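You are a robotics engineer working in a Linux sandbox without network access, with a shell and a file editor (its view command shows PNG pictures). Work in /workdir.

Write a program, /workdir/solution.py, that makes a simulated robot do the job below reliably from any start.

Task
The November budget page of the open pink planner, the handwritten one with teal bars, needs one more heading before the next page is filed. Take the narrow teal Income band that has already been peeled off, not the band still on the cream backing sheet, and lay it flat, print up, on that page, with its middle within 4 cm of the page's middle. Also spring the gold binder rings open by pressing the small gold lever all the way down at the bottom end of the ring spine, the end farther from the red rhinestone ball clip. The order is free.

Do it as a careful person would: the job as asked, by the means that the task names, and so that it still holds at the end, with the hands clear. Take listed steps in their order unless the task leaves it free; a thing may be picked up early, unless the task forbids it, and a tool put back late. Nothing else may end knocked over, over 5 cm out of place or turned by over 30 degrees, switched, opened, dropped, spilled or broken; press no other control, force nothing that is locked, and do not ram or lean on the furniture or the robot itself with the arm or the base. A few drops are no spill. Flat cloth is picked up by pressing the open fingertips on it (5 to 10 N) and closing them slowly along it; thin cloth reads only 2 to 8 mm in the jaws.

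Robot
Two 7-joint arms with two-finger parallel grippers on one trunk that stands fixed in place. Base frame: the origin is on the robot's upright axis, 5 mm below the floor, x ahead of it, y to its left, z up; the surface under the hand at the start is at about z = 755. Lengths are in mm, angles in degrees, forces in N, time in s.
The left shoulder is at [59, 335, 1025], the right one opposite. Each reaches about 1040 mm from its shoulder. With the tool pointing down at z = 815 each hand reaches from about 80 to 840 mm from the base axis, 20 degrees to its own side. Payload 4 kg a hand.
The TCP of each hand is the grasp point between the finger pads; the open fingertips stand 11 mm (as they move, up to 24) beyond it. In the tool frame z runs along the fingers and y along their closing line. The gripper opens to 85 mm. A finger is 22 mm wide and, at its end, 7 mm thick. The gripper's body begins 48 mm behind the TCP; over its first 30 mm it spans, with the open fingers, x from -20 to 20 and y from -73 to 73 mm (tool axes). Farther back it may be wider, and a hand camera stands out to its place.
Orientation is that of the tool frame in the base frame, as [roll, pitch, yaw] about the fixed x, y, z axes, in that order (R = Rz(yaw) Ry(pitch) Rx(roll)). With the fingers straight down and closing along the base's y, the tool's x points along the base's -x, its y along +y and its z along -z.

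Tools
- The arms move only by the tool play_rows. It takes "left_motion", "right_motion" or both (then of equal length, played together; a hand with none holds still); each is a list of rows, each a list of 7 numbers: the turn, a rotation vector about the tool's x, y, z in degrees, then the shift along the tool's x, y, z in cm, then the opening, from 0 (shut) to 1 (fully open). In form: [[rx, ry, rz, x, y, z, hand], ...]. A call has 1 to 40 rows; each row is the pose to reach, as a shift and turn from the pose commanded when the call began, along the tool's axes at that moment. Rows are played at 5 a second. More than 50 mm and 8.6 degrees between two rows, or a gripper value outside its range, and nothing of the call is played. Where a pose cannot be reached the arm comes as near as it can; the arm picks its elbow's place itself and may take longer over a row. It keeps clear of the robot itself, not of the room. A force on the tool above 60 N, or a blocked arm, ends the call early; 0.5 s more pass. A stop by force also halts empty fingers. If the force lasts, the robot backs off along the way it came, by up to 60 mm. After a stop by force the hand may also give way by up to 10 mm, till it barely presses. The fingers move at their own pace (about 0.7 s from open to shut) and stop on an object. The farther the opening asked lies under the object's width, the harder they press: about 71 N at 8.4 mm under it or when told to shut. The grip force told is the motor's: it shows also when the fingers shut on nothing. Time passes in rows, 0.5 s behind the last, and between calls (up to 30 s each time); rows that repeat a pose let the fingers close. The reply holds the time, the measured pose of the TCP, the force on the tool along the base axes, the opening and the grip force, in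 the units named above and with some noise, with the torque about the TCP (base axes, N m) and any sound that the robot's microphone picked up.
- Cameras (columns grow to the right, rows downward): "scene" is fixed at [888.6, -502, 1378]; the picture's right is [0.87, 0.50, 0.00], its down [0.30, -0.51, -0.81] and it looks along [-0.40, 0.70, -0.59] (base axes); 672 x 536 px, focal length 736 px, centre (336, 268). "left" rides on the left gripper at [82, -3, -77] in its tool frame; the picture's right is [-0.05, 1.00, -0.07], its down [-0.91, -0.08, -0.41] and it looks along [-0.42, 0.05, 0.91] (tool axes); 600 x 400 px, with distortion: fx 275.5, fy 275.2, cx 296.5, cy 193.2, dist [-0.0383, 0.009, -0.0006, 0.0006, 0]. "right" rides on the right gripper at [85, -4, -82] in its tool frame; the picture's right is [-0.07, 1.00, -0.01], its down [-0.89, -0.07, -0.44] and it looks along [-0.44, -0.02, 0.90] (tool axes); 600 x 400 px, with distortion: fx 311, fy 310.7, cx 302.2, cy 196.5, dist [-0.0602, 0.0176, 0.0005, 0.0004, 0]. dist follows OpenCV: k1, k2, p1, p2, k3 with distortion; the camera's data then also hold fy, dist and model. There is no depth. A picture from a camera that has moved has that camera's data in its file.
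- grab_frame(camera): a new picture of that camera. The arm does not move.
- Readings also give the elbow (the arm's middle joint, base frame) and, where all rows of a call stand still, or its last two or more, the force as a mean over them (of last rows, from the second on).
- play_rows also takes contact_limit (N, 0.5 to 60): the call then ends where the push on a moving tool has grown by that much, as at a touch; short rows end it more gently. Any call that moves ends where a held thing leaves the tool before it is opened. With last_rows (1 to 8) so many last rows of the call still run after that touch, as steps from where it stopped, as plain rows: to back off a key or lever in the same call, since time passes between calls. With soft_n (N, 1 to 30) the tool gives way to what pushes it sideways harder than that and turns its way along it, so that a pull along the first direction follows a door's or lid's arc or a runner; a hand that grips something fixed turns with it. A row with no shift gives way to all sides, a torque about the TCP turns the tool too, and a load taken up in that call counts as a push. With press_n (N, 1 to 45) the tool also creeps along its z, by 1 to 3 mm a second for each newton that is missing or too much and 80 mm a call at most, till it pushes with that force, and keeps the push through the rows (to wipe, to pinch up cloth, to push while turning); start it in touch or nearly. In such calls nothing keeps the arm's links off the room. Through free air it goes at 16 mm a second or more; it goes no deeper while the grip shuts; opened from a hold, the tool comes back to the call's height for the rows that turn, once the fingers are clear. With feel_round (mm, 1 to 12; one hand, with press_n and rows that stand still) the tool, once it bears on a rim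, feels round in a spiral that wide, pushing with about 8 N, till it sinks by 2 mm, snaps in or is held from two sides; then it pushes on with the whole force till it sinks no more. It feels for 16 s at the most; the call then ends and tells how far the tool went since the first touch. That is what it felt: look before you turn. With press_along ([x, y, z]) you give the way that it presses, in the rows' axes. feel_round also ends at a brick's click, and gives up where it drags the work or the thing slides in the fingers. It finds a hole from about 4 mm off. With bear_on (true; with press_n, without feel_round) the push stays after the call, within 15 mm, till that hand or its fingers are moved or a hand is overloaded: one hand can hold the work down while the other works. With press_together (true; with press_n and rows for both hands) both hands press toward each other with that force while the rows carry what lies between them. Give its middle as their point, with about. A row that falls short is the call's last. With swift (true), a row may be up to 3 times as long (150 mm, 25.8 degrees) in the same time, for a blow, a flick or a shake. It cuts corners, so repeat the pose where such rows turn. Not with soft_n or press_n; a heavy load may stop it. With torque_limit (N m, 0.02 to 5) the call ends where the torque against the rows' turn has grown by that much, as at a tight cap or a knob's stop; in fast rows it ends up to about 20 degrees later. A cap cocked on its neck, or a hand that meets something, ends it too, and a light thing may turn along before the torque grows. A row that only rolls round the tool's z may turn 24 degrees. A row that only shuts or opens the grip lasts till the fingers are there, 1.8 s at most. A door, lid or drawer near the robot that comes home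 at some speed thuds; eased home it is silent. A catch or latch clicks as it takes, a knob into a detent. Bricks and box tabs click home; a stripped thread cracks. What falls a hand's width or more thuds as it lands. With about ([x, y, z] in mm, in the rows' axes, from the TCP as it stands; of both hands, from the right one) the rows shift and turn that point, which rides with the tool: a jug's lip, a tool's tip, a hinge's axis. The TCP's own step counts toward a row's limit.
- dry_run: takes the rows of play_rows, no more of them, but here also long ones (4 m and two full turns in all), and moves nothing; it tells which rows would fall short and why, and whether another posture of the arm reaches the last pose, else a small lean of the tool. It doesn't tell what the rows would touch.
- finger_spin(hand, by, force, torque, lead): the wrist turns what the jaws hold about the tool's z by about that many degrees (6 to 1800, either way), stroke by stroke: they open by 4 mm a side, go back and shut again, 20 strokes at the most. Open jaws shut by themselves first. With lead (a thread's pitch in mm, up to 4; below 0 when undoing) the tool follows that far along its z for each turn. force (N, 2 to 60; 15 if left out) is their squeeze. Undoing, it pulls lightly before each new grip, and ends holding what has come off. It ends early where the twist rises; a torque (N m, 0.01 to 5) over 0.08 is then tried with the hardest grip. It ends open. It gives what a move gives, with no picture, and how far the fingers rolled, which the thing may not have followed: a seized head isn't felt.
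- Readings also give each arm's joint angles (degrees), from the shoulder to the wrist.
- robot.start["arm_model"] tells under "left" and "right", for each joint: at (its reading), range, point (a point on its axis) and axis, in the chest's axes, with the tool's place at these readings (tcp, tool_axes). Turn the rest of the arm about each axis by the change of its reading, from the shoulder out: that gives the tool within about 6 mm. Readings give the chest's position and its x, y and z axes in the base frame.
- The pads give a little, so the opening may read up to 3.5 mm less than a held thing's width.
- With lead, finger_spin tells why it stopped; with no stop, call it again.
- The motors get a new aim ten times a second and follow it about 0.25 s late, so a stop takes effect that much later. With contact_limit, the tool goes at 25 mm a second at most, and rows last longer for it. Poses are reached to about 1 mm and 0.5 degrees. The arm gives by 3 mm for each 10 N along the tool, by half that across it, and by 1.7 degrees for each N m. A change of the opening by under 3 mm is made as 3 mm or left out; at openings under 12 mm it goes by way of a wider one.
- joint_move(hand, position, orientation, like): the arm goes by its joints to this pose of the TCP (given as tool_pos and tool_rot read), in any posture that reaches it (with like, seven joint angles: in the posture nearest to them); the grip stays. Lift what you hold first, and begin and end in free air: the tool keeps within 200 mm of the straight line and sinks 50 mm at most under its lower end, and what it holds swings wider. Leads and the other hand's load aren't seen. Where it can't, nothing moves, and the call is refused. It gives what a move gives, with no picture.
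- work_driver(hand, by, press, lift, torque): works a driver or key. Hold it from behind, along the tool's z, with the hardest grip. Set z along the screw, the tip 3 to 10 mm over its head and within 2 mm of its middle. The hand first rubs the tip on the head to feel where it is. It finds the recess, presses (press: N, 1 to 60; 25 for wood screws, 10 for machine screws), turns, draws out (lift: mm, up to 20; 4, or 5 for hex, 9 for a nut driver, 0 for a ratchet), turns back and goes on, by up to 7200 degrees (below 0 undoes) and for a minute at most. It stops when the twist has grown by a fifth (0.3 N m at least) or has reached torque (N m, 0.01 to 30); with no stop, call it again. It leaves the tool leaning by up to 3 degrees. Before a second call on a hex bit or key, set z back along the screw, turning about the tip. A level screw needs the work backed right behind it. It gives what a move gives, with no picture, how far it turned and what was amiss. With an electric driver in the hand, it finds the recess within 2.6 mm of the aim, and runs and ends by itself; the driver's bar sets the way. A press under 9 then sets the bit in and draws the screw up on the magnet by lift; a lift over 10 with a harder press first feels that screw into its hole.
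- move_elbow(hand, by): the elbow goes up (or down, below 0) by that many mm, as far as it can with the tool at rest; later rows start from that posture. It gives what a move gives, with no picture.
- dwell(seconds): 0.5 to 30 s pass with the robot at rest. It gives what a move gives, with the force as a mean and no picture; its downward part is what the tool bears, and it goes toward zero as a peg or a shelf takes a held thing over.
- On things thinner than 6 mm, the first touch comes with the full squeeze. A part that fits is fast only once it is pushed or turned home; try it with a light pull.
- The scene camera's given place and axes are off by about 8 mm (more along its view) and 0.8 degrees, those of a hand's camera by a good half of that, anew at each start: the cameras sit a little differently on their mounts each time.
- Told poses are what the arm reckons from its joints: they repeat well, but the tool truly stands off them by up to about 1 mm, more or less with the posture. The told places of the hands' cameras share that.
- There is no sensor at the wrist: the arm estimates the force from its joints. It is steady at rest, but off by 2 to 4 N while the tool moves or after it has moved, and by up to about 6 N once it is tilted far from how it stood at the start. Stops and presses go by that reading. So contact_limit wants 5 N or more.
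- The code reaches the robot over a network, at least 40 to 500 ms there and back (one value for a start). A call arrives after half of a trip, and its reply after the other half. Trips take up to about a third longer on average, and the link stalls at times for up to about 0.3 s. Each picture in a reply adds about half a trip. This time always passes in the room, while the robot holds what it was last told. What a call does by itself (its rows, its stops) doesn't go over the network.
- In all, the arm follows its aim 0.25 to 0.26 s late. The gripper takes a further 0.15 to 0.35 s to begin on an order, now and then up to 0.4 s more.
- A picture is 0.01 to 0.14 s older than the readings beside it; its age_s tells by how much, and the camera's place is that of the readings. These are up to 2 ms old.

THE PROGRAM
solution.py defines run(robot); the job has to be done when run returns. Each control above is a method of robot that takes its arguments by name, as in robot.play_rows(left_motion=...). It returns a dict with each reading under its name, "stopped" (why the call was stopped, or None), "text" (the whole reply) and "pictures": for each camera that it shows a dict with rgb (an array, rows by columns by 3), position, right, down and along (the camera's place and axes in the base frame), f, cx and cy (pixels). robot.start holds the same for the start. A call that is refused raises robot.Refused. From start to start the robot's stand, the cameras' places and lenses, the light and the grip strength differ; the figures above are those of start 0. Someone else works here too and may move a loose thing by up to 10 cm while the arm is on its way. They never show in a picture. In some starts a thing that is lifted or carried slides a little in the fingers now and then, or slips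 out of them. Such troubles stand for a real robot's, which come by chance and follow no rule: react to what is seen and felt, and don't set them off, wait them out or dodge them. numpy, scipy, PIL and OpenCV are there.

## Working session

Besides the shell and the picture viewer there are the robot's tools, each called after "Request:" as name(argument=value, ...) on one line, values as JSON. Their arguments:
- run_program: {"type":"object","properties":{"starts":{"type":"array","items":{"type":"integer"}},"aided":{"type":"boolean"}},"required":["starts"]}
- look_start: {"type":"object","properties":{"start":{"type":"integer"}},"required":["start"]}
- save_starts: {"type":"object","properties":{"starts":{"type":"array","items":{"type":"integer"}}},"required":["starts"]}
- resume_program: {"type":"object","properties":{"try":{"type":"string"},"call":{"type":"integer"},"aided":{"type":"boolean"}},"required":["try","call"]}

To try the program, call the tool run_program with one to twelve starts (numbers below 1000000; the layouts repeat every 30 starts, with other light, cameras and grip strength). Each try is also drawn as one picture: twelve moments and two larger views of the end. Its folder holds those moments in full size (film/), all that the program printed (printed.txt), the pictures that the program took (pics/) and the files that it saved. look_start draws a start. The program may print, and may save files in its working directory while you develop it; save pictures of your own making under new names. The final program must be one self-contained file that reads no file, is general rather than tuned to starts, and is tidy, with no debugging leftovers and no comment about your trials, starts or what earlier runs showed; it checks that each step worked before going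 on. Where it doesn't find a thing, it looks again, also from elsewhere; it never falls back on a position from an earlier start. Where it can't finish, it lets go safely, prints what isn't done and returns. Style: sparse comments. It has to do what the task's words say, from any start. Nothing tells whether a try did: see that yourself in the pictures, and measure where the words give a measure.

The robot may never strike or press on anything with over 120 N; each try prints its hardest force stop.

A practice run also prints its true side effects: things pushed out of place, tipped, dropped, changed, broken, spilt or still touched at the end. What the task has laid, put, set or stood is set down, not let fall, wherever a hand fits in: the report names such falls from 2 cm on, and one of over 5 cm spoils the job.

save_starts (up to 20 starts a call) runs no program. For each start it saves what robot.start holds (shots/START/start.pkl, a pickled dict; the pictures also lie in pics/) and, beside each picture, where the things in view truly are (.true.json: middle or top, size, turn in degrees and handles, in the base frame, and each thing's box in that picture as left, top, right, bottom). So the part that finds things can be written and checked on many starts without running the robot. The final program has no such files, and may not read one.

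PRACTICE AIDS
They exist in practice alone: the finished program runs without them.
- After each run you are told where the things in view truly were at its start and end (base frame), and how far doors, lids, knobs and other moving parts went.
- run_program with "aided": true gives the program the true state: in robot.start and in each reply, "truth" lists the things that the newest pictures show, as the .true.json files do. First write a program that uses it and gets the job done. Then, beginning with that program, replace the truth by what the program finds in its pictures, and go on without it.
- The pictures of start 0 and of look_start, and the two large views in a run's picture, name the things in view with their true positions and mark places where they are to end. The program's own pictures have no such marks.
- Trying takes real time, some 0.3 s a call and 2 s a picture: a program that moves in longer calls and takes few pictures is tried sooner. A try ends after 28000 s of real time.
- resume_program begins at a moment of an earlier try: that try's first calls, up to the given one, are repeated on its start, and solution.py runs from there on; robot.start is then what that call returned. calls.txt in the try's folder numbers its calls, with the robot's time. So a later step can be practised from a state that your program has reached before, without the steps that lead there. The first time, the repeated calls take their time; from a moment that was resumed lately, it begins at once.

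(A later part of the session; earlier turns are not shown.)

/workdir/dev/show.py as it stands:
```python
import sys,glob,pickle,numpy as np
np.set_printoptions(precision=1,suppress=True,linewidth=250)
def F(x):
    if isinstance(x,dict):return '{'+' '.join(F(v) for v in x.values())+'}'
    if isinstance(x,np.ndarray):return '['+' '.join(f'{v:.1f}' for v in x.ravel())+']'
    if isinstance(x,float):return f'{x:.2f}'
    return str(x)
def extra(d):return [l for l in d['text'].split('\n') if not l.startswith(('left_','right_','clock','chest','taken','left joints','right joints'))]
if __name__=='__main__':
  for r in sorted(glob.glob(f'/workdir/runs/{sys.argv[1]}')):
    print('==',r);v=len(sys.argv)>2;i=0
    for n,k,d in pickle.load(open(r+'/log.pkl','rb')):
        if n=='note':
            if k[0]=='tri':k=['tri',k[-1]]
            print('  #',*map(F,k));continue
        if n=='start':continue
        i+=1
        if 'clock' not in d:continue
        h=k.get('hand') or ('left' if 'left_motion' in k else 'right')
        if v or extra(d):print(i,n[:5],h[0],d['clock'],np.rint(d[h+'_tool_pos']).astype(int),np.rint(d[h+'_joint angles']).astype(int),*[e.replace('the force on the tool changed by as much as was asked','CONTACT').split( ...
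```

Request:
run_program(starts=[1,3,4,5,6,7,8,9], aided=true)

```text
start 1: the program ran to its end; ended at 94 s after 49 calls; force stops 0; side effects: none; picture: runs/009_start1/film.png
truly, at the start (base frame, mm): header band sticker middle [456.0, 80.0, 857.0], turned -84.0 degrees; november page face top [750.0, 130.0, 773.0], turned -53.0 degrees; near ring lever middle [713.0, -2.0, 769.0], turned to 0.0 degrees (shut 0.0, open 27.0); mug middle [459.0, 51.0, 807.0], turned -84.0 degrees; times key middle [538.0, 347.0, 772.0], slid to -0.0 (shut 0.0, open 2.0); minus key middle [518.0, 353.0, 772.0], slid to -0.0 (shut 0.0, open 2.0); divide key middle [559.0, 340.0, 772.0], slid to -0.0 (shut 0.0, open 2.0); plus key middle [497.0, 360.0, 772.0], slid to -0.0 (shut 0.0, open 2.0); equals key middle [477.0, 366.0, 772.0], slid to -0.0 (shut 0.0, open 2.0); nine key middle [545.0, 369.0, 772.0], slid to -0.0 (shut 0.0, open 2.0); six key middle [525.0, 376.0, 772.0], slid to -0.0 (shut 0.0, open 2.0); percent key middle [566.0, 363.0, 772.0], slid to -0.0 (shut 0.0, open 2.0); three key middle [504.0, 382.0, 772.0], slid to -0.0 (shut 0.0, open 2.0); point key middle [484.0, 389.0, 772.0], slid to -0.0 (shut 0.0, open 2.0); eight key middle [552.0, 392.0, 772.0], slid to -0.0 (shut 0.0, open 2.0); calculator middle [547.0, 381.0, 764.0], turned -107.0 degrees
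truly, at the end (base frame, mm): header band sticker middle [749.0, 133.0, 773.0], turned -54.0 degrees; november page face top [750.0, 130.0, 773.0], turned -53.0 degrees; near ring lever middle [712.0, -2.0, 764.0], turned to 27.0 degrees (shut 0.0, open 27.0); november budget page edge middle [729.0, 151.0, 772.0], turned to 0.0 degrees (shut -50.0, open 50.0); october budget page edge middle [729.0, 152.0, 772.0], turned to -0.1 degrees (shut -50.0, open 50.0); filed pages middle [749.0, 133.0, 766.0], turned to -0.2 degrees (shut 0.0, open 178.0); planner front cover middle [732.0, 158.0, 759.0], turned to -0.0 degrees (shut 90.0, open 0.0); november budget page middle [776.0, 93.0, 773.0], turned to -0.4 degrees (shut 0.0, open 180.0); mug middle [459.0, 51.0, 807.0], turned -84.0 degrees; oak leaf sticker middle [702.0, 216.0, 761.0], turned -53.0 degrees; binder rings middle [791.0, 76.0, 772.0], turned to 30.0 degrees (shut 0.0, open 30.0); planner spine middle [799.0, 67.0, 761.0], turned to -0.0 degrees (shut 0.0, open 90.0); ring halves middle [808.0, 53.0, 772.0], turned to 30.0 degrees (shut 0.0, open 30.0); divide key middle [559.0, 340.0, 772.0], slid to -0.0 (shut 0.0, open 2.0); header backing sheet middle [573.0, -79.0, 758.0], turned -80.0 degrees; header band sticker middle [563.0, -80.0, 758.0], turned -80.0 degrees
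truly, parts that move: near ring lever turns from 0 (shut) to 27 (open) degrees: 0 at the start, 0 to 27 on the way, 27 at the end; times key slides from 0 (shut) to 2 (open) mm: -0 at the start, -0 to -0 on the way, -0 at the end; minus key slides from 0 (shut) to 2 (open) mm: -0 at the start, -0 to -0 on the way, -0 at the end; divide key slides from 0 (shut) to 2 (open) mm: -0 at the start, -0 to -0 on the way, -0 at the end; plus key slides from 0 (shut) to 2 (open) mm: -0 at the start, -0 to -0 on the way, -0 at the end; equals key slides from 0 (shut) to 2 (open) mm: -0 at the start, -0 to -0 on the way, -0 at the end; nine key slides from 0 (shut) to 2 (open) mm: -0 at the start, -0 to -0 on the way, -0 at the end; six key slides from 0 (shut) to 2 (open) mm: -0 at the start, -0 to -0 on the way, -0 at the end

start 3: the program ran to its end; ended at 100 s after 49 calls; force stops 0; side effects: none; picture: runs/009_start3/film.png
truly, at the start (base frame, mm): header band sticker middle [428.0, 84.0, 846.0], turned -92.0 degrees; november page face top [726.0, 93.0, 772.0], turned -61.0 degrees; near ring lever middle [670.0, -32.0, 767.0], turned to 0.0 degrees (shut 0.0, open 27.0); minus key middle [516.0, 343.0, 771.0], slid to -0.0 (shut 0.0, open 2.0); times key middle [527.0, 325.0, 771.0], slid to -0.0 (shut 0.0, open 2.0); plus key middle [505.0, 362.0, 771.0], slid to -0.0 (shut 0.0, open 2.0); divide key middle [538.0, 307.0, 771.0], slid to -0.0 (shut 0.0, open 2.0); equals key middle [493.0, 380.0, 771.0], slid to -0.0 (shut 0.0, open 2.0); six key middle [536.0, 356.0, 771.0], slid to -0.0 (shut 0.0, open 2.0); nine key middle [547.0, 338.0, 771.0], slid to -0.0 (shut 0.0, open 2.0); header band sticker middle [511.0, -89.0, 757.0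], turned -88.0 degrees; header backing sheet middle [521.0, -89.0, 757.0], turned -88.0 degrees; three key middle [525.0, 374.0, 771.0], slid to -0.0 (shut 0.0, open 2.0); percent key middle [558.0, 319.0, 771.0], slid to -0.0 (shut 0.0, open 2.0); point key middle [513.0, 392.0, 771.0], slid to -0.0 (shut 0.0, open 2.0); five key middle [556.0, 368.0, 771.0], slid to -0.0 (shut 0.0, open 2.0)
truly, at the end (base frame, mm): header band sticker middle [727.0, 93.0, 772.0], turned -65.0 degrees; november page face top [726.0, 93.0, 772.0], turned -61.0 degrees; near ring lever middle [670.0, -33.0, 763.0], turned to 27.0 degrees (shut 0.0, open 27.0); november budget page edge middle [708.0, 117.0, 771.0], turned to 0.0 degrees (shut -50.0, open 50.0); october budget page edge middle [708.0, 117.0, 771.0], turned to -0.1 degrees (shut -50.0, open 50.0); filed pages middle [725.0, 96.0, 765.0], turned to -0.2 degrees (shut 0.0, open 178.0); planner front cover middle [712.0, 123.0, 758.0], turned to -0.0 degrees (shut 90.0, open 0.0); november budget page middle [746.0, 52.0, 772.0], turned to -0.4 degrees (shut 0.0, open 180.0); oak leaf sticker middle [690.0, 184.0, 760.0], turned -61.0 degrees; mug middle [427.0, 57.0, 801.0], turned -92.0 degrees; binder rings middle [759.0, 33.0, 771.0], turned to 30.0 degrees (shut 0.0, open 30.0); planner spine middle [766.0, 24.0, 760.0], turned to -0.0 degrees (shut 0.0, open 90.0); ring halves middle [772.0, 9.0, 771.0], turned to 30.0 degrees (shut 0.0, open 30.0); header backing sheet middle [521.0, -89.0, 757.0], turned -88.0 degrees; leaf sticker strip middle [740.0, -62.0, 773.0], turned -51.0 degrees; header band sticker middle [511.0, -89.0, 757.0], turned -88.0 degrees
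truly, parts that move: near ring lever turns from 0 (shut) to 27 (open) degrees: 0 at the start, 0 to 27 on the way, 27 at the end; minus key slides from 0 (shut) to 2 (open) mm: -0 at the start, -0 to -0 on the way, -0 at the end; times key slides from 0 (shut) to 2 (open) mm: -0 at the start, -0 to -0 on the way, -0 at the end; plus key slides from 0 (shut) to 2 (open) mm: -0 at the start, -0 to -0 on the way, -0 at the end; divide key slides from 0 (shut) to 2 (open) mm: -0 at the start, -0 to -0 on the way, -0 at the end; equals key slides from 0 (shut) to 2 (open) mm: -0 at the start, -0 to -0 on the way, -0 at the end; six key slides from 0 (shut) to 2 (open) mm: -0 at the start, -0 to -0 on the way, -0 at the end; nine key slides from 0 (shut) to 2 (open) mm: -0 at the start, -0 to -0 on the way, -0 at the end

start 4: the program ran to its end; ended at 95 s after 49 calls; force stops 0; side effects: none; picture: runs/009_start4/film.png
truly, at the start (base frame, mm): header band sticker middle [448.0, 129.0, 831.0], turned -86.0 degrees; november page face top [743.0, 170.0, 756.0], turned -55.0 degrees; near ring lever middle [701.0, 39.0, 752.0], turned to 0.0 degrees (shut 0.0, open 27.0); minus key middle [504.0, 404.0, 756.0], slid to -0.0 (shut 0.0, open 2.0); plus key middle [483.0, 409.0, 756.0], slid to -0.0 (shut 0.0, open 2.0); times key middle [525.0, 398.0, 756.0], slid to -0.0 (shut 0.0, open 2.0); six key middle [511.0, 426.0, 756.0], slid to -0.0 (shut 0.0, open 2.0); equals key middle [463.0, 415.0, 756.0], slid to -0.0 (shut 0.0, open 2.0); divide key middle [546.0, 392.0, 756.0], slid to -0.0 (shut 0.0, open 2.0); three key middle [490.0, 432.0, 756.0], slid to -0.0 (shut 0.0, open 2.0); nine key middle [531.0, 420.0, 756.0], slid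 to -0.0 (shut 0.0, open 2.0); point key middle [469.0, 438.0, 756.0], slid to -0.0 (shut 0.0, open 2.0); percent key middle [552.0, 415.0, 756.0], slid to -0.0 (shut 0.0, open 2.0); five key middle [517.0, 449.0, 756.0], slid to -0.0 (shut 0.0, open 2.0); two key middle [496.0, 455.0, 756.0], slid to -0.0 (shut 0.0, open 2.0); eight key middle [538.0, 443.0, 756.0], slid to -0.0 (shut 0.0, open 2.0)
truly, at the end (base frame, mm): header band sticker middle [743.0, 171.0, 756.0], turned -57.0 degrees; november page face top [743.0, 170.0, 756.0], turned -55.0 degrees; near ring lever middle [701.0, 39.0, 748.0], turned to 27.0 degrees (shut 0.0, open 27.0); november budget page edge middle [723.0, 191.0, 756.0], turned to 0.0 degrees (shut -50.0, open 50.0); october budget page edge middle [723.0, 192.0, 755.0], turned to -0.1 degrees (shut -50.0, open 50.0); filed pages middle [742.0, 173.0, 749.0], turned to -0.2 degrees (shut 0.0, open 178.0); planner front cover middle [726.0, 198.0, 742.0], turned to -0.0 degrees (shut 90.0, open 0.0); november budget page middle [768.0, 132.0, 756.0], turned to -0.4 degrees (shut 0.0, open 180.0); mug middle [450.0, 100.0, 786.0], turned -86.0 degrees; oak leaf sticker middle [697.0, 257.0, 745.0], turned -55.0 degrees; binder rings middle [782.0, 114.0, 755.0], turned to 30.0 degrees (shut 0.0, open 30.0); planner spine middle [790.0, 105.0, 744.0], turned to -0.0 degrees (shut 0.0, open 90.0); ring halves middle [798.0, 91.0, 755.0], turned to 30.0 degrees (shut 0.0, open 30.0); header backing sheet middle [559.0, -33.0, 741.0], turned -82.0 degrees; header band sticker middle [549.0, -34.0, 741.0], turned -82.0 degrees; divide key middle [546.0, 392.0, 756.0], slid to -0.0 (shut 0.0, open 2.0)
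truly, parts that move: near ring lever turns from 0 (shut) to 27 (open) degrees: 0 at the start, 0 to 27 on the way, 27 at the end; minus key slides from 0 (shut) to 2 (open) mm: -0 at the start, -0 to -0 on the way, -0 at the end; plus key slides from 0 (shut) to 2 (open) mm: -0 at the start, -0 to -0 on the way, -0 at the end; times key slides from 0 (shut) to 2 (open) mm: -0 at the start, -0 to -0 on the way, -0 at the end; six key slides from 0 (shut) to 2 (open) mm: -0 at the start, -0 to -0 on the way, -0 at the end; equals key slides from 0 (shut) to 2 (open) mm: -0 at the start, -0 to -0 on the way, -0 at the end; divide key slides from 0 (shut) to 2 (open) mm: -0 at the start, -0 to -0 on the way, -0 at the end; three key slides from 0 (shut) to 2 (open) mm: -0 at the start, -0 to -0 on the way, -0 at the end

start 5: the program ran to its end; ended at 90 s after 49 calls; force stops 0; side effects: none; picture: runs/009_start5/film.png
truly, at the start (base frame, mm): header band sticker middle [490.0, 8.0, 855.0], turned -80.0 degrees; november page face top [803.0, 59.0, 775.0], turned -56.0 degrees; near ring lever middle [759.0, -71.0, 770.0], turned to 0.0 degrees (shut 0.0, open 27.0); header band sticker middle [609.0, -143.0, 760.0], turned -76.0 degrees; header backing sheet middle [619.0, -142.0, 760.0], turned -76.0 degrees; mug middle [508.0, -3.0, 807.0], turned -87.0 degrees; washi tape roll middle [676.0, -330.0, 768.0], turned -73.0 degrees; washi tape roll middle [718.0, -293.0, 768.0], turned -123.0 degrees; equals key middle [602.0, 251.0, 774.0], slid to -0.0 (shut 0.0, open 2.0); patterned tray middle [717.0, -334.0, 765.0], turned -92.0 degrees; point key middle [594.0, 274.0, 774.0], slid to -0.0 (shut 0.0, open 2.0); double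 zero key middle [586.0, 296.0, 774.0], slid to -0.0 (shut 0.0, open 2.0); plus key middle [622.0, 258.0, 774.0], slid to -0.0 (shut 0.0, open 2.0); zero key middle [579.0, 318.0, 774.0], slid to -0.0 (shut 0.0, open 2.0); three key middle [614.0, 281.0, 774.0], slid to -0.0 (shut 0.0, open 2.0); washi tape roll middle [710.0, -375.0, 768.0], turned -23.0 degrees
truly, at the end (base frame, mm): header band sticker middle [803.0, 58.0, 775.0], turned -58.0 degrees; november page face top [803.0, 59.0, 775.0], turned -56.0 degrees; near ring lever middle [758.0, -71.0, 766.0], turned to 27.0 degrees (shut 0.0, open 27.0); november budget page edge middle [783.0, 81.0, 774.0], turned to 0.0 degrees (shut -50.0, open 50.0); october budget page edge middle [783.0, 81.0, 774.0], turned to -0.1 degrees (shut -50.0, open 50.0); filed pages middle [802.0, 62.0, 768.0], turned to -0.2 degrees (shut 0.0, open 178.0); planner front cover middle [787.0, 87.0, 761.0], turned to -0.0 degrees (shut 90.0, open 0.0); mug middle [508.0, -3.0, 807.0], turned -87.0 degrees; oak leaf sticker middle [759.0, 147.0, 763.0], turned -56.0 degrees; november budget page middle [827.0, 20.0, 775.0], turned to -0.4 degrees (shut 0.0, open 180.0); minus key middle [642.0, 265.0, 774.0], slid to -0.0 (shut 0.0, open 2.0); plus key middle [622.0, 258.0, 774.0], slid to -0.0 (shut 0.0, open 2.0); times key middle [663.0, 272.0, 774.0], slid to -0.0 (shut 0.0, open 2.0); equals key middle [602.0, 251.0, 774.0], slid to -0.0 (shut 0.0, open 2.0); binder rings middle [841.0, 2.0, 774.0], turned to 30.0 degrees (shut 0.0, open 30.0); divide key middle [683.0, 279.0, 774.0], slid to -0.0 (shut 0.0, open 2.0)
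truly, parts that move: near ring lever turns from 0 (shut) to 27 (open) degrees: 0 at the start, 0 to 27 on the way, 27 at the end; equals key slides from 0 (shut) to 2 (open) mm: -0 at the start, -0 to -0 on the way, -0 at the end; point key slides from 0 (shut) to 2 (open) mm: -0 at the start, -0 to -0 on the way, -0 at the end; double zero key slides from 0 (shut) to 2 (open) mm: -0 at the start, -0 to -0 on the way, -0 at the end; plus key slides from 0 (shut) to 2 (open) mm: -0 at the start, -0 to -0 on the way, -0 at the end; zero key slides from 0 (shut) to 2 (open) mm: -0 at the start, -0 to -0 on the way, -0 at the end; three key slides from 0 (shut) to 2 (open) mm: -0 at the start, -0 to -0 on the way, -0 at the end; november budget page edge turns from -50 (shut) to 50 (open) degrees: 0 at the start, 0 to 0 on the way, 0 at the end

start 6: the program ran to its end; ended at 89 s after 49 calls; force stops 0; side effects: none; picture: runs/009_start6/film.png
truly, at the start (base frame, mm): header band sticker middle [441.0, 31.0, 852.0], turned -94.0 degrees; november page face top [739.0, 33.0, 769.0], turned -63.0 degrees; near ring lever middle [680.0, -91.0, 764.0], turned to 0.0 degrees (shut 0.0, open 27.0); washi tape roll middle [574.0, -350.0, 762.0], turned -81.0 degrees; header band sticker middle [520.0, -144.0, 754.0], turned -90.0 degrees; header backing sheet middle [530.0, -145.0, 753.0], turned -90.0 degrees; mug middle [439.0, 3.0, 803.0], turned -94.0 degrees; washi tape roll middle [568.0, -401.0, 762.0], turned -31.0 degrees; patterned tray middle [598.0, -378.0, 760.0], turned -50.0 degrees; washi tape roll middle [631.0, -360.0, 763.0], turned 69.0 degrees; washi tape roll middle [619.0, -410.0, 762.0], turned 19.0 degrees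; zero key middle [597.0, 257.0, 768.0], slid to -0.0 (shut 0.0, open 2.0); double zero key middle [615.0, 243.0, 768.0], slid to -0.0 (shut 0.0, open 2.0); one key middle [610.0, 274.0, 768.0], slid to -0.0 (shut 0.0, open 2.0); point key middle [633.0, 228.0, 768.0], slid to -0.0 (shut 0.0, open 2.0); two key middle [628.0, 259.0, 768.0], slid to -0.0 (shut 0.0, open 2.0)
truly, at the end (base frame, mm): header band sticker middle [741.0, 34.0, 769.0], turned -66.0 degrees; november page face top [739.0, 33.0, 769.0], turned -63.0 degrees; near ring lever middle [680.0, -92.0, 760.0], turned to 27.0 degrees (shut 0.0, open 27.0); november budget page edge middle [721.0, 57.0, 768.0], turned to 0.0 degrees (shut -50.0, open 50.0); october budget page edge middle [722.0, 57.0, 768.0], turned to -0.1 degrees (shut -50.0, open 50.0); filed pages middle [738.0, 36.0, 762.0], turned to -0.2 degrees (shut 0.0, open 178.0); planner front cover middle [726.0, 63.0, 755.0], turned to -0.0 degrees (shut 90.0, open 0.0); november budget page middle [758.0, -9.0, 769.0], turned to -0.4 degrees (shut 0.0, open 180.0); oak leaf sticker middle [705.0, 125.0, 757.0], turned -63.0 degrees; mug middle [439.0, 3.0, 803.0], turned -94.0 degrees; binder rings middle [770.0, -28.0, 768.0], turned to 30.0 degrees (shut 0.0, open 30.0); planner spine middle [777.0, -38.0, 756.0], turned to -0.0 degrees (shut 0.0, open 90.0); ring halves middle [783.0, -53.0, 768.0], turned to 30.0 degrees (shut 0.0, open 30.0); equals key middle [651.0, 213.0, 768.0], slid to -0.0 (shut 0.0, open 2.0); header backing sheet middle [530.0, -145.0, 753.0], turned -90.0 degrees; leaf sticker strip middle [749.0, -123.0, 770.0], turned -53.0 degrees
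truly, parts that move: near ring lever turns from 0 (shut) to 27 (open) degrees: 0 at the start, 0 to 27 on the way, 27 at the end; zero key slides from 0 (shut) to 2 (open) mm: -0 at the start, -0 to -0 on the way, -0 at the end; double zero key slides from 0 (shut) to 2 (open) mm: -0 at the start, -0 to -0 on the way, -0 at the end; one key slides from 0 (shut) to 2 (open) mm: -0 at the start, -0 to -0 on the way, -0 at the end; point key slides from 0 (shut) to 2 (open) mm: -0 at the start, -0 to -0 on the way, -0 at the end; two key slides from 0 (shut) to 2 (open) mm: -0 at the start, -0 to -0 on the way, -0 at the end; november budget page edge turns from -50 (shut) to 50 (open) degrees: 0 at the start, 0 to 0.1 on the way, 0 at the end; october budget page edge turns from -50 (shut) to 50 (open) degrees: -0.1 at the start, -0.1 to -0 on the way, -0.1 at the end

start 7: the program ran to its end; ended at 88 s after 49 calls; force stops 0; side effects: none; picture: runs/009_start7/film.png
truly, at the start (base frame, mm): header band sticker middle [513.0, 48.0, 843.0], turned -96.0 degrees; november page face top [811.0, 36.0, 766.0], turned -65.0 degrees; near ring lever middle [747.0, -85.0, 762.0], turned to 0.0 degrees (shut 0.0, open 27.0); mug middle [510.0, 21.0, 797.0], turned -96.0 degrees; header band sticker middle [584.0, -131.0, 751.0], turned -92.0 degrees; header backing sheet middle [594.0, -132.0, 751.0], turned -92.0 degrees; washi tape roll middle [595.0, -326.0, 760.0], turned -68.0 degrees; equals key middle [643.0, 262.0, 766.0], slid to -0.0 (shut 0.0, open 2.0); point key middle [640.0, 285.0, 766.0], slid to -0.0 (shut 0.0, open 2.0); patterned tray middle [626.0, -349.0, 757.0], turned -37.0 degrees; washi tape roll middle [601.0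, -379.0, 760.0], turned -18.0 degrees; washi tape roll middle [656.0, -323.0, 759.0], turned 82.0 degrees; plus key middle [664.0, 264.0, 766.0], slid to -0.0 (shut 0.0, open 2.0); double zero key middle [638.0, 308.0, 766.0], slid to -0.0 (shut 0.0, open 2.0); three key middle [662.0, 287.0, 766.0], slid to -0.0 (shut 0.0, open 2.0); zero key middle [635.0, 332.0, 766.0], slid to -0.0 (shut 0.0, open 2.0)
truly, at the end (base frame, mm): header band sticker middle [802.0, 33.0, 766.0], turned -60.0 degrees; november page face top [811.0, 36.0, 766.0], turned -65.0 degrees; near ring lever middle [746.0, -85.0, 758.0], turned to 27.0 degrees (shut 0.0, open 27.0); november budget page edge middle [794.0, 61.0, 766.0], turned to 0.0 degrees (shut -50.0, open 50.0); october budget page edge middle [795.0, 61.0, 765.0], turned to -0.1 degrees (shut -50.0, open 50.0); filed pages middle [810.0, 39.0, 760.0], turned to -0.2 degrees (shut 0.0, open 178.0); planner front cover middle [799.0, 67.0, 753.0], turned to -0.0 degrees (shut 90.0, open 0.0); november budget page middle [828.0, -6.0, 766.0], turned to -0.4 degrees (shut 0.0, open 180.0); mug middle [510.0, 21.0, 797.0], turned -96.0 degrees; oak leaf sticker middle [781.0, 130.0, 755.0], turned -65.0 degrees; binder rings middle [839.0, -26.0, 765.0], turned to 30.0 degrees (shut 0.0, open 30.0); planner spine middle [846.0, -36.0, 754.0], turned to -0.0 degrees (shut 0.0, open 90.0); ring halves middle [851.0, -51.0, 765.0], turned to 30.0 degrees (shut 0.0, open 30.0); header backing sheet middle [594.0, -132.0, 751.0], turned -92.0 degrees; header band sticker middle [584.0, -131.0, 751.0], turned -92.0 degrees; leaf sticker strip middle [814.0, -120.0, 767.0], turned -55.0 degrees
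truly, parts that move: near ring lever turns from 0 (shut) to 27 (open) degrees: 0 at the start, 0 to 27 on the way, 27 at the end; equals key slides from 0 (shut) to 2 (open) mm: -0 at the start, -0 to -0 on the way, -0 at the end; point key slides from 0 (shut) to 2 (open) mm: -0 at the start, -0 to -0 on the way, -0 at the end; plus key slides from 0 (shut) to 2 (open) mm: -0 at the start, -0 to -0 on the way, -0 at the end; double zero key slides from 0 (shut) to 2 (open) mm: -0 at the start, -0 to -0 on the way, -0 at the end; three key slides from 0 (shut) to 2 (open) mm: -0 at the start, -0 to -0 on the way, -0 at the end; zero key slides from 0 (shut) to 2 (open) mm: -0 at the start, -0 to -0 on the way, -0 at the end; november budget page edge turns from -50 (shut) to 50 (open) degrees: 0 at the start, 0 to 0.1 on the way, 0 at the end

start 8: the program ran to its end; ended at 93 s after 49 calls; force stops 0; side effects: none; picture: runs/009_start8/film.png
truly, at the start (base frame, mm): header band sticker middle [472.0, 120.0, 846.0], turned -83.0 degrees; november page face top [765.0, 176.0, 769.0], turned -52.0 degrees; near ring lever middle [730.0, 43.0, 764.0], turned to 0.0 degrees (shut 0.0, open 27.0); header band sticker middle [581.0, -38.0, 754.0], turned -79.0 degrees; header backing sheet middle [591.0, -37.0, 753.0], turned -79.0 degrees; washi tape roll middle [697.0, -217.0, 762.0], turned -34.0 degrees; mug middle [475.0, 91.0, 799.0], turned -83.0 degrees; washi tape roll middle [748.0, -179.0, 762.0], turned 116.0 degrees; patterned tray middle [738.0, -218.0, 760.0], turned -3.0 degrees; washi tape roll middle [733.0, -259.0, 763.0], turned 16.0 degrees; equals key middle [546.0, 368.0, 768.0], slid to -0.0 (shut 0.0,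 open 2.0); plus key middle [567.0, 362.0, 768.0], slid to -0.0 (shut 0.0, open 2.0); washi tape roll middle [778.0, -226.0, 762.0], turned 66.0 degrees; minus key middle [588.0, 356.0, 768.0], slid to -0.0 (shut 0.0, open 2.0); point key middle [553.0, 390.0, 768.0], slid to -0.0 (shut 0.0, open 2.0); three key middle [574.0, 384.0, 768.0], slid to -0.0 (shut 0.0, open 2.0)
truly, at the end (base frame, mm): header band sticker middle [766.0, 177.0, 769.0], turned -54.0 degrees; november page face top [765.0, 176.0, 769.0], turned -52.0 degrees; near ring lever middle [730.0, 43.0, 760.0], turned to 27.0 degrees (shut 0.0, open 27.0); november budget page edge middle [744.0, 196.0, 768.0], turned to 0.0 degrees (shut -50.0, open 50.0); october budget page edge middle [744.0, 197.0, 768.0], turned to -0.1 degrees (shut -50.0, open 50.0); filed pages middle [764.0, 179.0, 762.0], turned to -0.2 degrees (shut 0.0, open 178.0); planner front cover middle [747.0, 203.0, 755.0], turned to -0.0 degrees (shut 90.0, open 0.0); november budget page middle [792.0, 139.0, 769.0], turned to -0.4 degrees (shut 0.0, open 180.0); oak leaf sticker middle [715.0, 261.0, 757.0], turned -52.0 degrees; mug middle [475.0, 91.0, 799.0], turned -83.0 degrees; binder rings middle [807.0, 122.0, 768.0], turned to 30.0 degrees (shut 0.0, open 30.0); planner spine middle [815.0, 114.0, 756.0], turned to -0.0 degrees (shut 0.0, open 90.0); divide key middle [629.0, 344.0, 768.0], slid to -0.0 (shut 0.0, open 2.0); ring halves middle [824.0, 100.0, 768.0], turned to 30.0 degrees (shut 0.0, open 30.0); times key middle [608.0, 350.0, 768.0], slid to -0.0 (shut 0.0, open 2.0); percent key middle [636.0, 366.0, 768.0], slid to -0.0 (shut 0.0, open 2.0)
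truly, parts that move: near ring lever turns from 0 (shut) to 27 (open) degrees: 0 at the start, 0 to 27 on the way, 27 at the end; equals key slides from 0 (shut) to 2 (open) mm: -0 at the start, -0 to -0 on the way, -0 at the end; plus key slides from 0 (shut) to 2 (open) mm: -0 at the start, -0 to -0 on the way, -0 at the end; minus key slides from 0 (shut) to 2 (open) mm: -0 at the start, -0 to -0 on the way, -0 at the end; point key slides from 0 (shut) to 2 (open) mm: -0 at the start, -0 to -0 on the way, -0 at the end; three key slides from 0 (shut) to 2 (open) mm: -0 at the start, -0 to -0 on the way, -0 at the end; november budget page turns from 0 (shut) to 180 (open) degrees: -0.4 at the start, -0.4 to -0.4 on the way, -0.4 at the end; november budget page edge turns from -50 (shut) to 50 (open) degrees: 0 at the start, 0 to 0 on the way, 0 at the end

start 9: the program ran to its end; ended at 114 s after 57 calls; force stops 0; side effects: header band tipped; header band was dropped, not set down; picture: runs/009_start9/film.png
truly, at the start (base frame, mm): header band sticker middle [420.0, 78.0, 834.0], turned -90.0 degrees; november page face top [718.0, 97.0, 762.0], turned -59.0 degrees; near ring lever middle [666.0, -31.0, 757.0], turned to 0.0 degrees (shut 0.0, open 27.0); divide key middle [554.0, 359.0, 761.0], slid to -0.0 (shut 0.0, open 2.0); times key middle [533.0, 365.0, 761.0], slid to -0.0 (shut 0.0, open 2.0); minus key middle [513.0, 371.0, 761.0], slid to -0.0 (shut 0.0, open 2.0); percent key middle [561.0, 382.0, 761.0], slid to -0.0 (shut 0.0, open 2.0); nine key middle [540.0, 388.0, 761.0], slid to -0.0 (shut 0.0, open 2.0); plus key middle [492.0, 377.0, 761.0], slid to -0.0 (shut 0.0, open 2.0); six key middle [519.0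, 394.0, 761.0], slid to -0.0 (shut 0.0, open 2.0); three key middle [499.0, 400.0, 761.0], slid to -0.0 (shut 0.0, open 2.0); off key middle [567.0, 404.0, 761.0], slid to -0.0 (shut 0.0, open 2.0); eight key middle [546.0, 410.0, 761.0], slid to -0.0 (shut 0.0, open 2.0); equals key middle [471.0, 383.0, 761.0], slid to -0.0 (shut 0.0, open 2.0); five key middle [526.0, 416.0, 761.0], slid to -0.0 (shut 0.0, open 2.0); calculator middle [541.0, 400.0, 753.0], turned -106.0 degrees
truly, at the end (base frame, mm): header band sticker middle [347.0, 13.0, 746.0], turned -106.0 degrees; november page face top [718.0, 97.0, 762.0], turned -59.0 degrees; near ring lever middle [665.0, -31.0, 753.0], turned to 27.0 degrees (shut 0.0, open 27.0); washi tape roll middle [581.0, -338.0, 755.0], turned -50.0 degrees; washi tape roll middle [604.0, -387.0, 755.0], turned 0.0 degrees; patterned tray middle [619.0, -350.0, 753.0], turned -19.0 degrees; mug middle [420.0, 50.0, 790.0], turned -90.0 degrees; washi tape roll middle [639.0, -315.0, 755.0], turned 100.0 degrees; washi tape roll middle [655.0, -368.0, 755.0], turned 50.0 degrees; header band sticker middle [509.0, -92.0, 747.0], turned -86.0 degrees; header backing sheet middle [519.0, -92.0, 746.0], turned -86.0 degrees; bill stub middle [549.0, -542.0, 747.0], turned -47.0 degrees; bill stub middle [626.0, -593.0, 746.0], turned -95.0 degrees; ink pad middle [749.0, -546.0, 754.0], turned -113.0 degrees; felt pen middle [811.0, -159.0, 755.0], turned 118.0 degrees; leaf strip end middle [798.0, -129.0, 768.0], turned to 43.1 degrees (shut -100.0, open 150.0)
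truly, parts that move: near ring lever turns from 0 (shut) to 27 (open) degrees: 0 at the start, 0 to 27 on the way, 27 at the end; divide key slides from 0 (shut) to 2 (open) mm: -0 at the start, -0 to -0 on the way, -0 at the end; times key slides from 0 (shut) to 2 (open) mm: -0 at the start, -0 to -0 on the way, -0 at the end; minus key slides from 0 (shut) to 2 (open) mm: -0 at the start, -0 to -0 on the way, -0 at the end; percent key slides from 0 (shut) to 2 (open) mm: -0 at the start, -0 to -0 on the way, -0 at the end; nine key slides from 0 (shut) to 2 (open) mm: -0 at the start, -0 to -0 on the way, -0 at the end; plus key slides from 0 (shut) to 2 (open) mm: -0 at the start, -0 to -0 on the way, -0 at the end; six key slides from 0 (shut) to 2 (open) mm: -0 at the start, -0 to -0 on the way, -0 at the end
the peeled band was not found
```

```bash
cd /workdir; python3 dev/show.py '009_*'
```

```text
== /workdir/runs/009_start1
  # tri [0.3 0.2 0.4 0.7 0.4]
  # page [712.7 -2.1 768.1] [749.6 131.9 772.5]
14 play_ r 27.2 [703 -10 788] [ 26  60   3  58  -8  48 109] heard: click stopped in row 17 (right hand): CONTACT
  # arches 0.29 0.01 [712.4 -1.9 764.1]
  # tri [0.4 0.2 0.4 0.2 0.2]
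  # band [455.6 79.8 857.3] 95.96 122.38 [456.6 69.8 857.3] 42.00 29.24 12.24
  # held [12.2 0.0 12.0 -110.1 0.0 12.0] [11.6 -0.0 11.9 -110.8 0.0 11.9]
  # page again [array([ 1. , -0.5, -0. ])] [11.0 -0.0 12.7 -111.3 0.0 12.6]
43 play_ r 86.4 [711 164 794] [ 51  65  32  64 116 -27 -44] stopped in row 17 (right hand): CONTACT
  # down [-0.1 0.0 12.3] [1.3 0.2 2.2]
  # laid {[749.5 132.7 772.5] [-0.6 0.8 0.0] 124.50 6.99 True}
== /workdir/runs/009_start3
  # tri [0.3 0.2 0.3 0.7 0.4]
  # page [669.8 -31.5 767.3] [725.1 92.2 772.4]
14 play_ r 29.5 [660 -37 788] [ 16  55 -19  74  23  40  80] heard: click stopped in row 18 (right hand): CONTACT
  # arches 0.32 0.01 [669.6 -32.2 763.3]
  # tri [0.2 0.3 0.4 0.0 0.3]
  # band [427.9 85.0 845.2] 87.20 124.07 [426.9 75.0 845.2] 40.00 32.07 15.07
  # held [15.1 0.0 12.0 -109.0 0.0 12.0] [15.3 -0.0 11.3 -108.8 -0.0 10.9]
  # page again [array([ 0.4,  2.2, -0. ])] [16.1 -0.0 12.2 -108.0 -0.0 11.9]
43 play_ r 91.8 [694 128 793] [ 25  62 -26  72  73  23  28] stopped in row 21 (right hand): CONTACT
  # down [0.2 0.6 12.0] [0.2 -1.5 1.4]
  # laid {[727.4 93.8 772.4] [-0.4 0.9 0.0] 123.50 6.85 True}
== /workdir/runs/009_start4
  # tri [0.4 0.3 0.3 0.5 0.2]
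  # page [702.0 38.5 751.9] [742.8 170.0 756.6]
14 play_ r 24.0 [692  31 771] [ 25  63 -10  56   8  47  95] heard: click stopped in row 20 (right hand): CONTACT
  # arches 0.35 0.01 [701.9 38.8 747.9]
  # tri [0.7 0.4 0.4 0.4 0.3]
  # band [447.3 129.4 829.8] 94.33 124.56 [448.3 119.4 829.8] 44.00 28.33 11.33
  # held [11.3 0.0 12.0 -113.2 0.0 12.0] [11.2 -0.0 12.0 -113.3 0.0 11.7]
  # page again [array([-1.2,  1.1, -0. ])] [11.7 0.0 12.2 -112.9 0.0 11.9]
43 play_ r 89.1 [705 205 777] [ 27  71 -36  56  66  30  47] stopped in row 19 (right hand): CONTACT
  # down [0.3 -0.2 11.5] [1.3 -1.5 -0.3]
  # laid {[741.1 171.9 756.6] [-0.5 0.8 0.0] 123.50 6.85 True}
== /workdir/runs/009_start5
  # tri [0.6 0.2 0.5 0.6 0.5]
  # page [758.8 -71.9 771.1] [802.9 59.1 775.8]
14 play_ r 26.2 [749 -78 790] [ 10  64 -21  52  18  52  99] heard: click stopped in row 20 (right hand): CONTACT
  # arches 0.27 0.01 [758.3 -71.6 767.1]
  # tri [0.3 0.2 0.2 0.3 0.3]
  # band [490.5 7.0 854.2] 100.64 122.50 [507.5 13.0 854.2] 37.00 22.22 5.22
  # held [5.2 0.0 12.0 -117.3 0.0 12.0] [7.1 0.0 11.5 -115.4 -0.0 11.6]
  # page again [array([2. , 0.2, 0. ])] [4.8 -0.0 12.9 -117.7 -0.0 13.1]
43 play_ r 82.0 [764  96 796] [ 37  63  16  62 136 -22 -51] stopped in row 22 (right hand): CONTACT
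  # down [0.3 -1.2 11.3] [0.1 0.5 1.0]
  # laid {[803.8 57.8 775.8] [-0.5 0.8 0.0] 122.50 6.69 True}
== /workdir/runs/009_start6
  # tri [0.3 0.3 0.5 0.7 0.4]
  # page [680.4 -91.9 763.7] [740.1 33.0 768.6]
14 play_ r 25.6 [670 -99 784] [ -2  61 -45  76  52  47  65] heard: click stopped in row 18 (right hand): CONTACT
  # arches 0.30 0.01 [680.0 -91.4 759.7]
  # tri [0.4 0.4 0.6 0.4 0.5]
  # band [441.3 31.1 852.7] 85.94 123.96 [440.3 21.1 852.7] 42.00 30.02 13.02
  # held [13.0 0.0 12.0 -110.9 0.0 12.0] [13.0 0.0 11.6 -111.0 -0.0 12.2]
  # page again [array([ 0.3, -0.6, -0. ])] [13.6 0.0 10.8 -110.4 0.0 11.2]
43 play_ r 82.2 [708  71 790] [ 47  59  28  80 103 -18 -31] stopped in row 21 (right hand): CONTACT
  # down [0.3 -0.2 11.5] [-0.3 -0.2 1.3]
  # laid {[742.7 33.4 768.6] [-0.4 0.9 0.0] 123.50 6.62 True}
== /workdir/runs/009_start7
  # tri [0.3 0.4 0.4 0.4 0.6]
  # page [746.5 -85.7 762.4] [810.2 36.0 766.9]
14 play_ r 25.8 [736 -91 782] [ 13  61 -13  59  13  46  91] heard: click stopped in row 18 (right hand): CONTACT
  # arches 0.34 0.01 [747.0 -85.6 758.4]
  # tri [0.4 0.2 0.3 0.3 0.3]
  # band [512.7 48.1 843.9] 83.63 124.38 [511.7 38.1 843.9] 40.00 32.24 15.24
  # held [15.2 0.0 12.0 -109.1 0.0 12.0] [14.3 -0.0 11.4 -110.1 0.0 11.9]
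  # page again [array([ 0.4,  0.1, -0. ])] [15.2 0.0 10.6 -109.2 -0.0 10.5]
43 play_ r 81.2 [780  75 788] [ 16  69 -34  60  66  29  45] stopped in row 20 (right hand): CONTACT
  # down [-0.2 0.2 12.3] [0.3 -0.5 2.0]
  # laid {[802.7 33.1 766.9] [-0.5 0.9 0.0] 125.50 7.15 True}
== /workdir/runs/009_start8
  # tri [0.7 0.4 0.4 0.4 0.4]
  # page [729.8 43.3 762.2] [764.2 175.3 767.1]
14 play_ r 26.5 [721  36 784] [ 25  66  -8  45   4  54 101] heard: click stopped in row 19 (right hand): CONTACT
  # arches 0.31 0.01 [729.6 43.8 758.2]
  # tri [0.5 0.7 0.5 0.5 0.7]
  # band [470.9 119.2 845.9] 96.87 123.17 [471.9 109.2 845.9] 43.00 28.63 11.63
  # held [11.6 0.0 12.0 -111.5 0.0 12.0] [11.6 -0.0 10.9 -111.5 -0.0 11.0]
  # page again [array([ 0.8, -1.3,  0. ])] [11.4 0.0 10.8 -111.8 0.0 11.0]
43 play_ r 85.9 [725 208 789] [ 25  74 -41  50  63  32  59] stopped in row 21 (right hand): CONTACT
  # down [0.1 0.3 13.7] [0.4 0.0 1.9]
  # laid {[766.2 175.3 767.1] [-0.6 0.8 0.0] 124.50 6.92 True}
== /workdir/runs/009_start9
  # tri [0.4 0.1 0.2 0.3 0.2]
  # page [665.7 -30.3 756.5] [716.4 96.0 761.3]
14 play_ r 24.2 [655 -37 777] [ 17  55 -17  75  20  37  83] heard: click stopped in row 18 (right hand): CONTACT
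  # arches 0.30 0.01 [664.7 -30.3 752.5]
  # tri [0.2 0.2 0.3 0.2 0.4]
  # band [419.4 78.1 833.7] 89.85 123.44 [419.4 67.1 833.7] 42.00 30.72 13.72
  # held [13.7 0.0 12.0 -109.7 0.0 12.0] None
```

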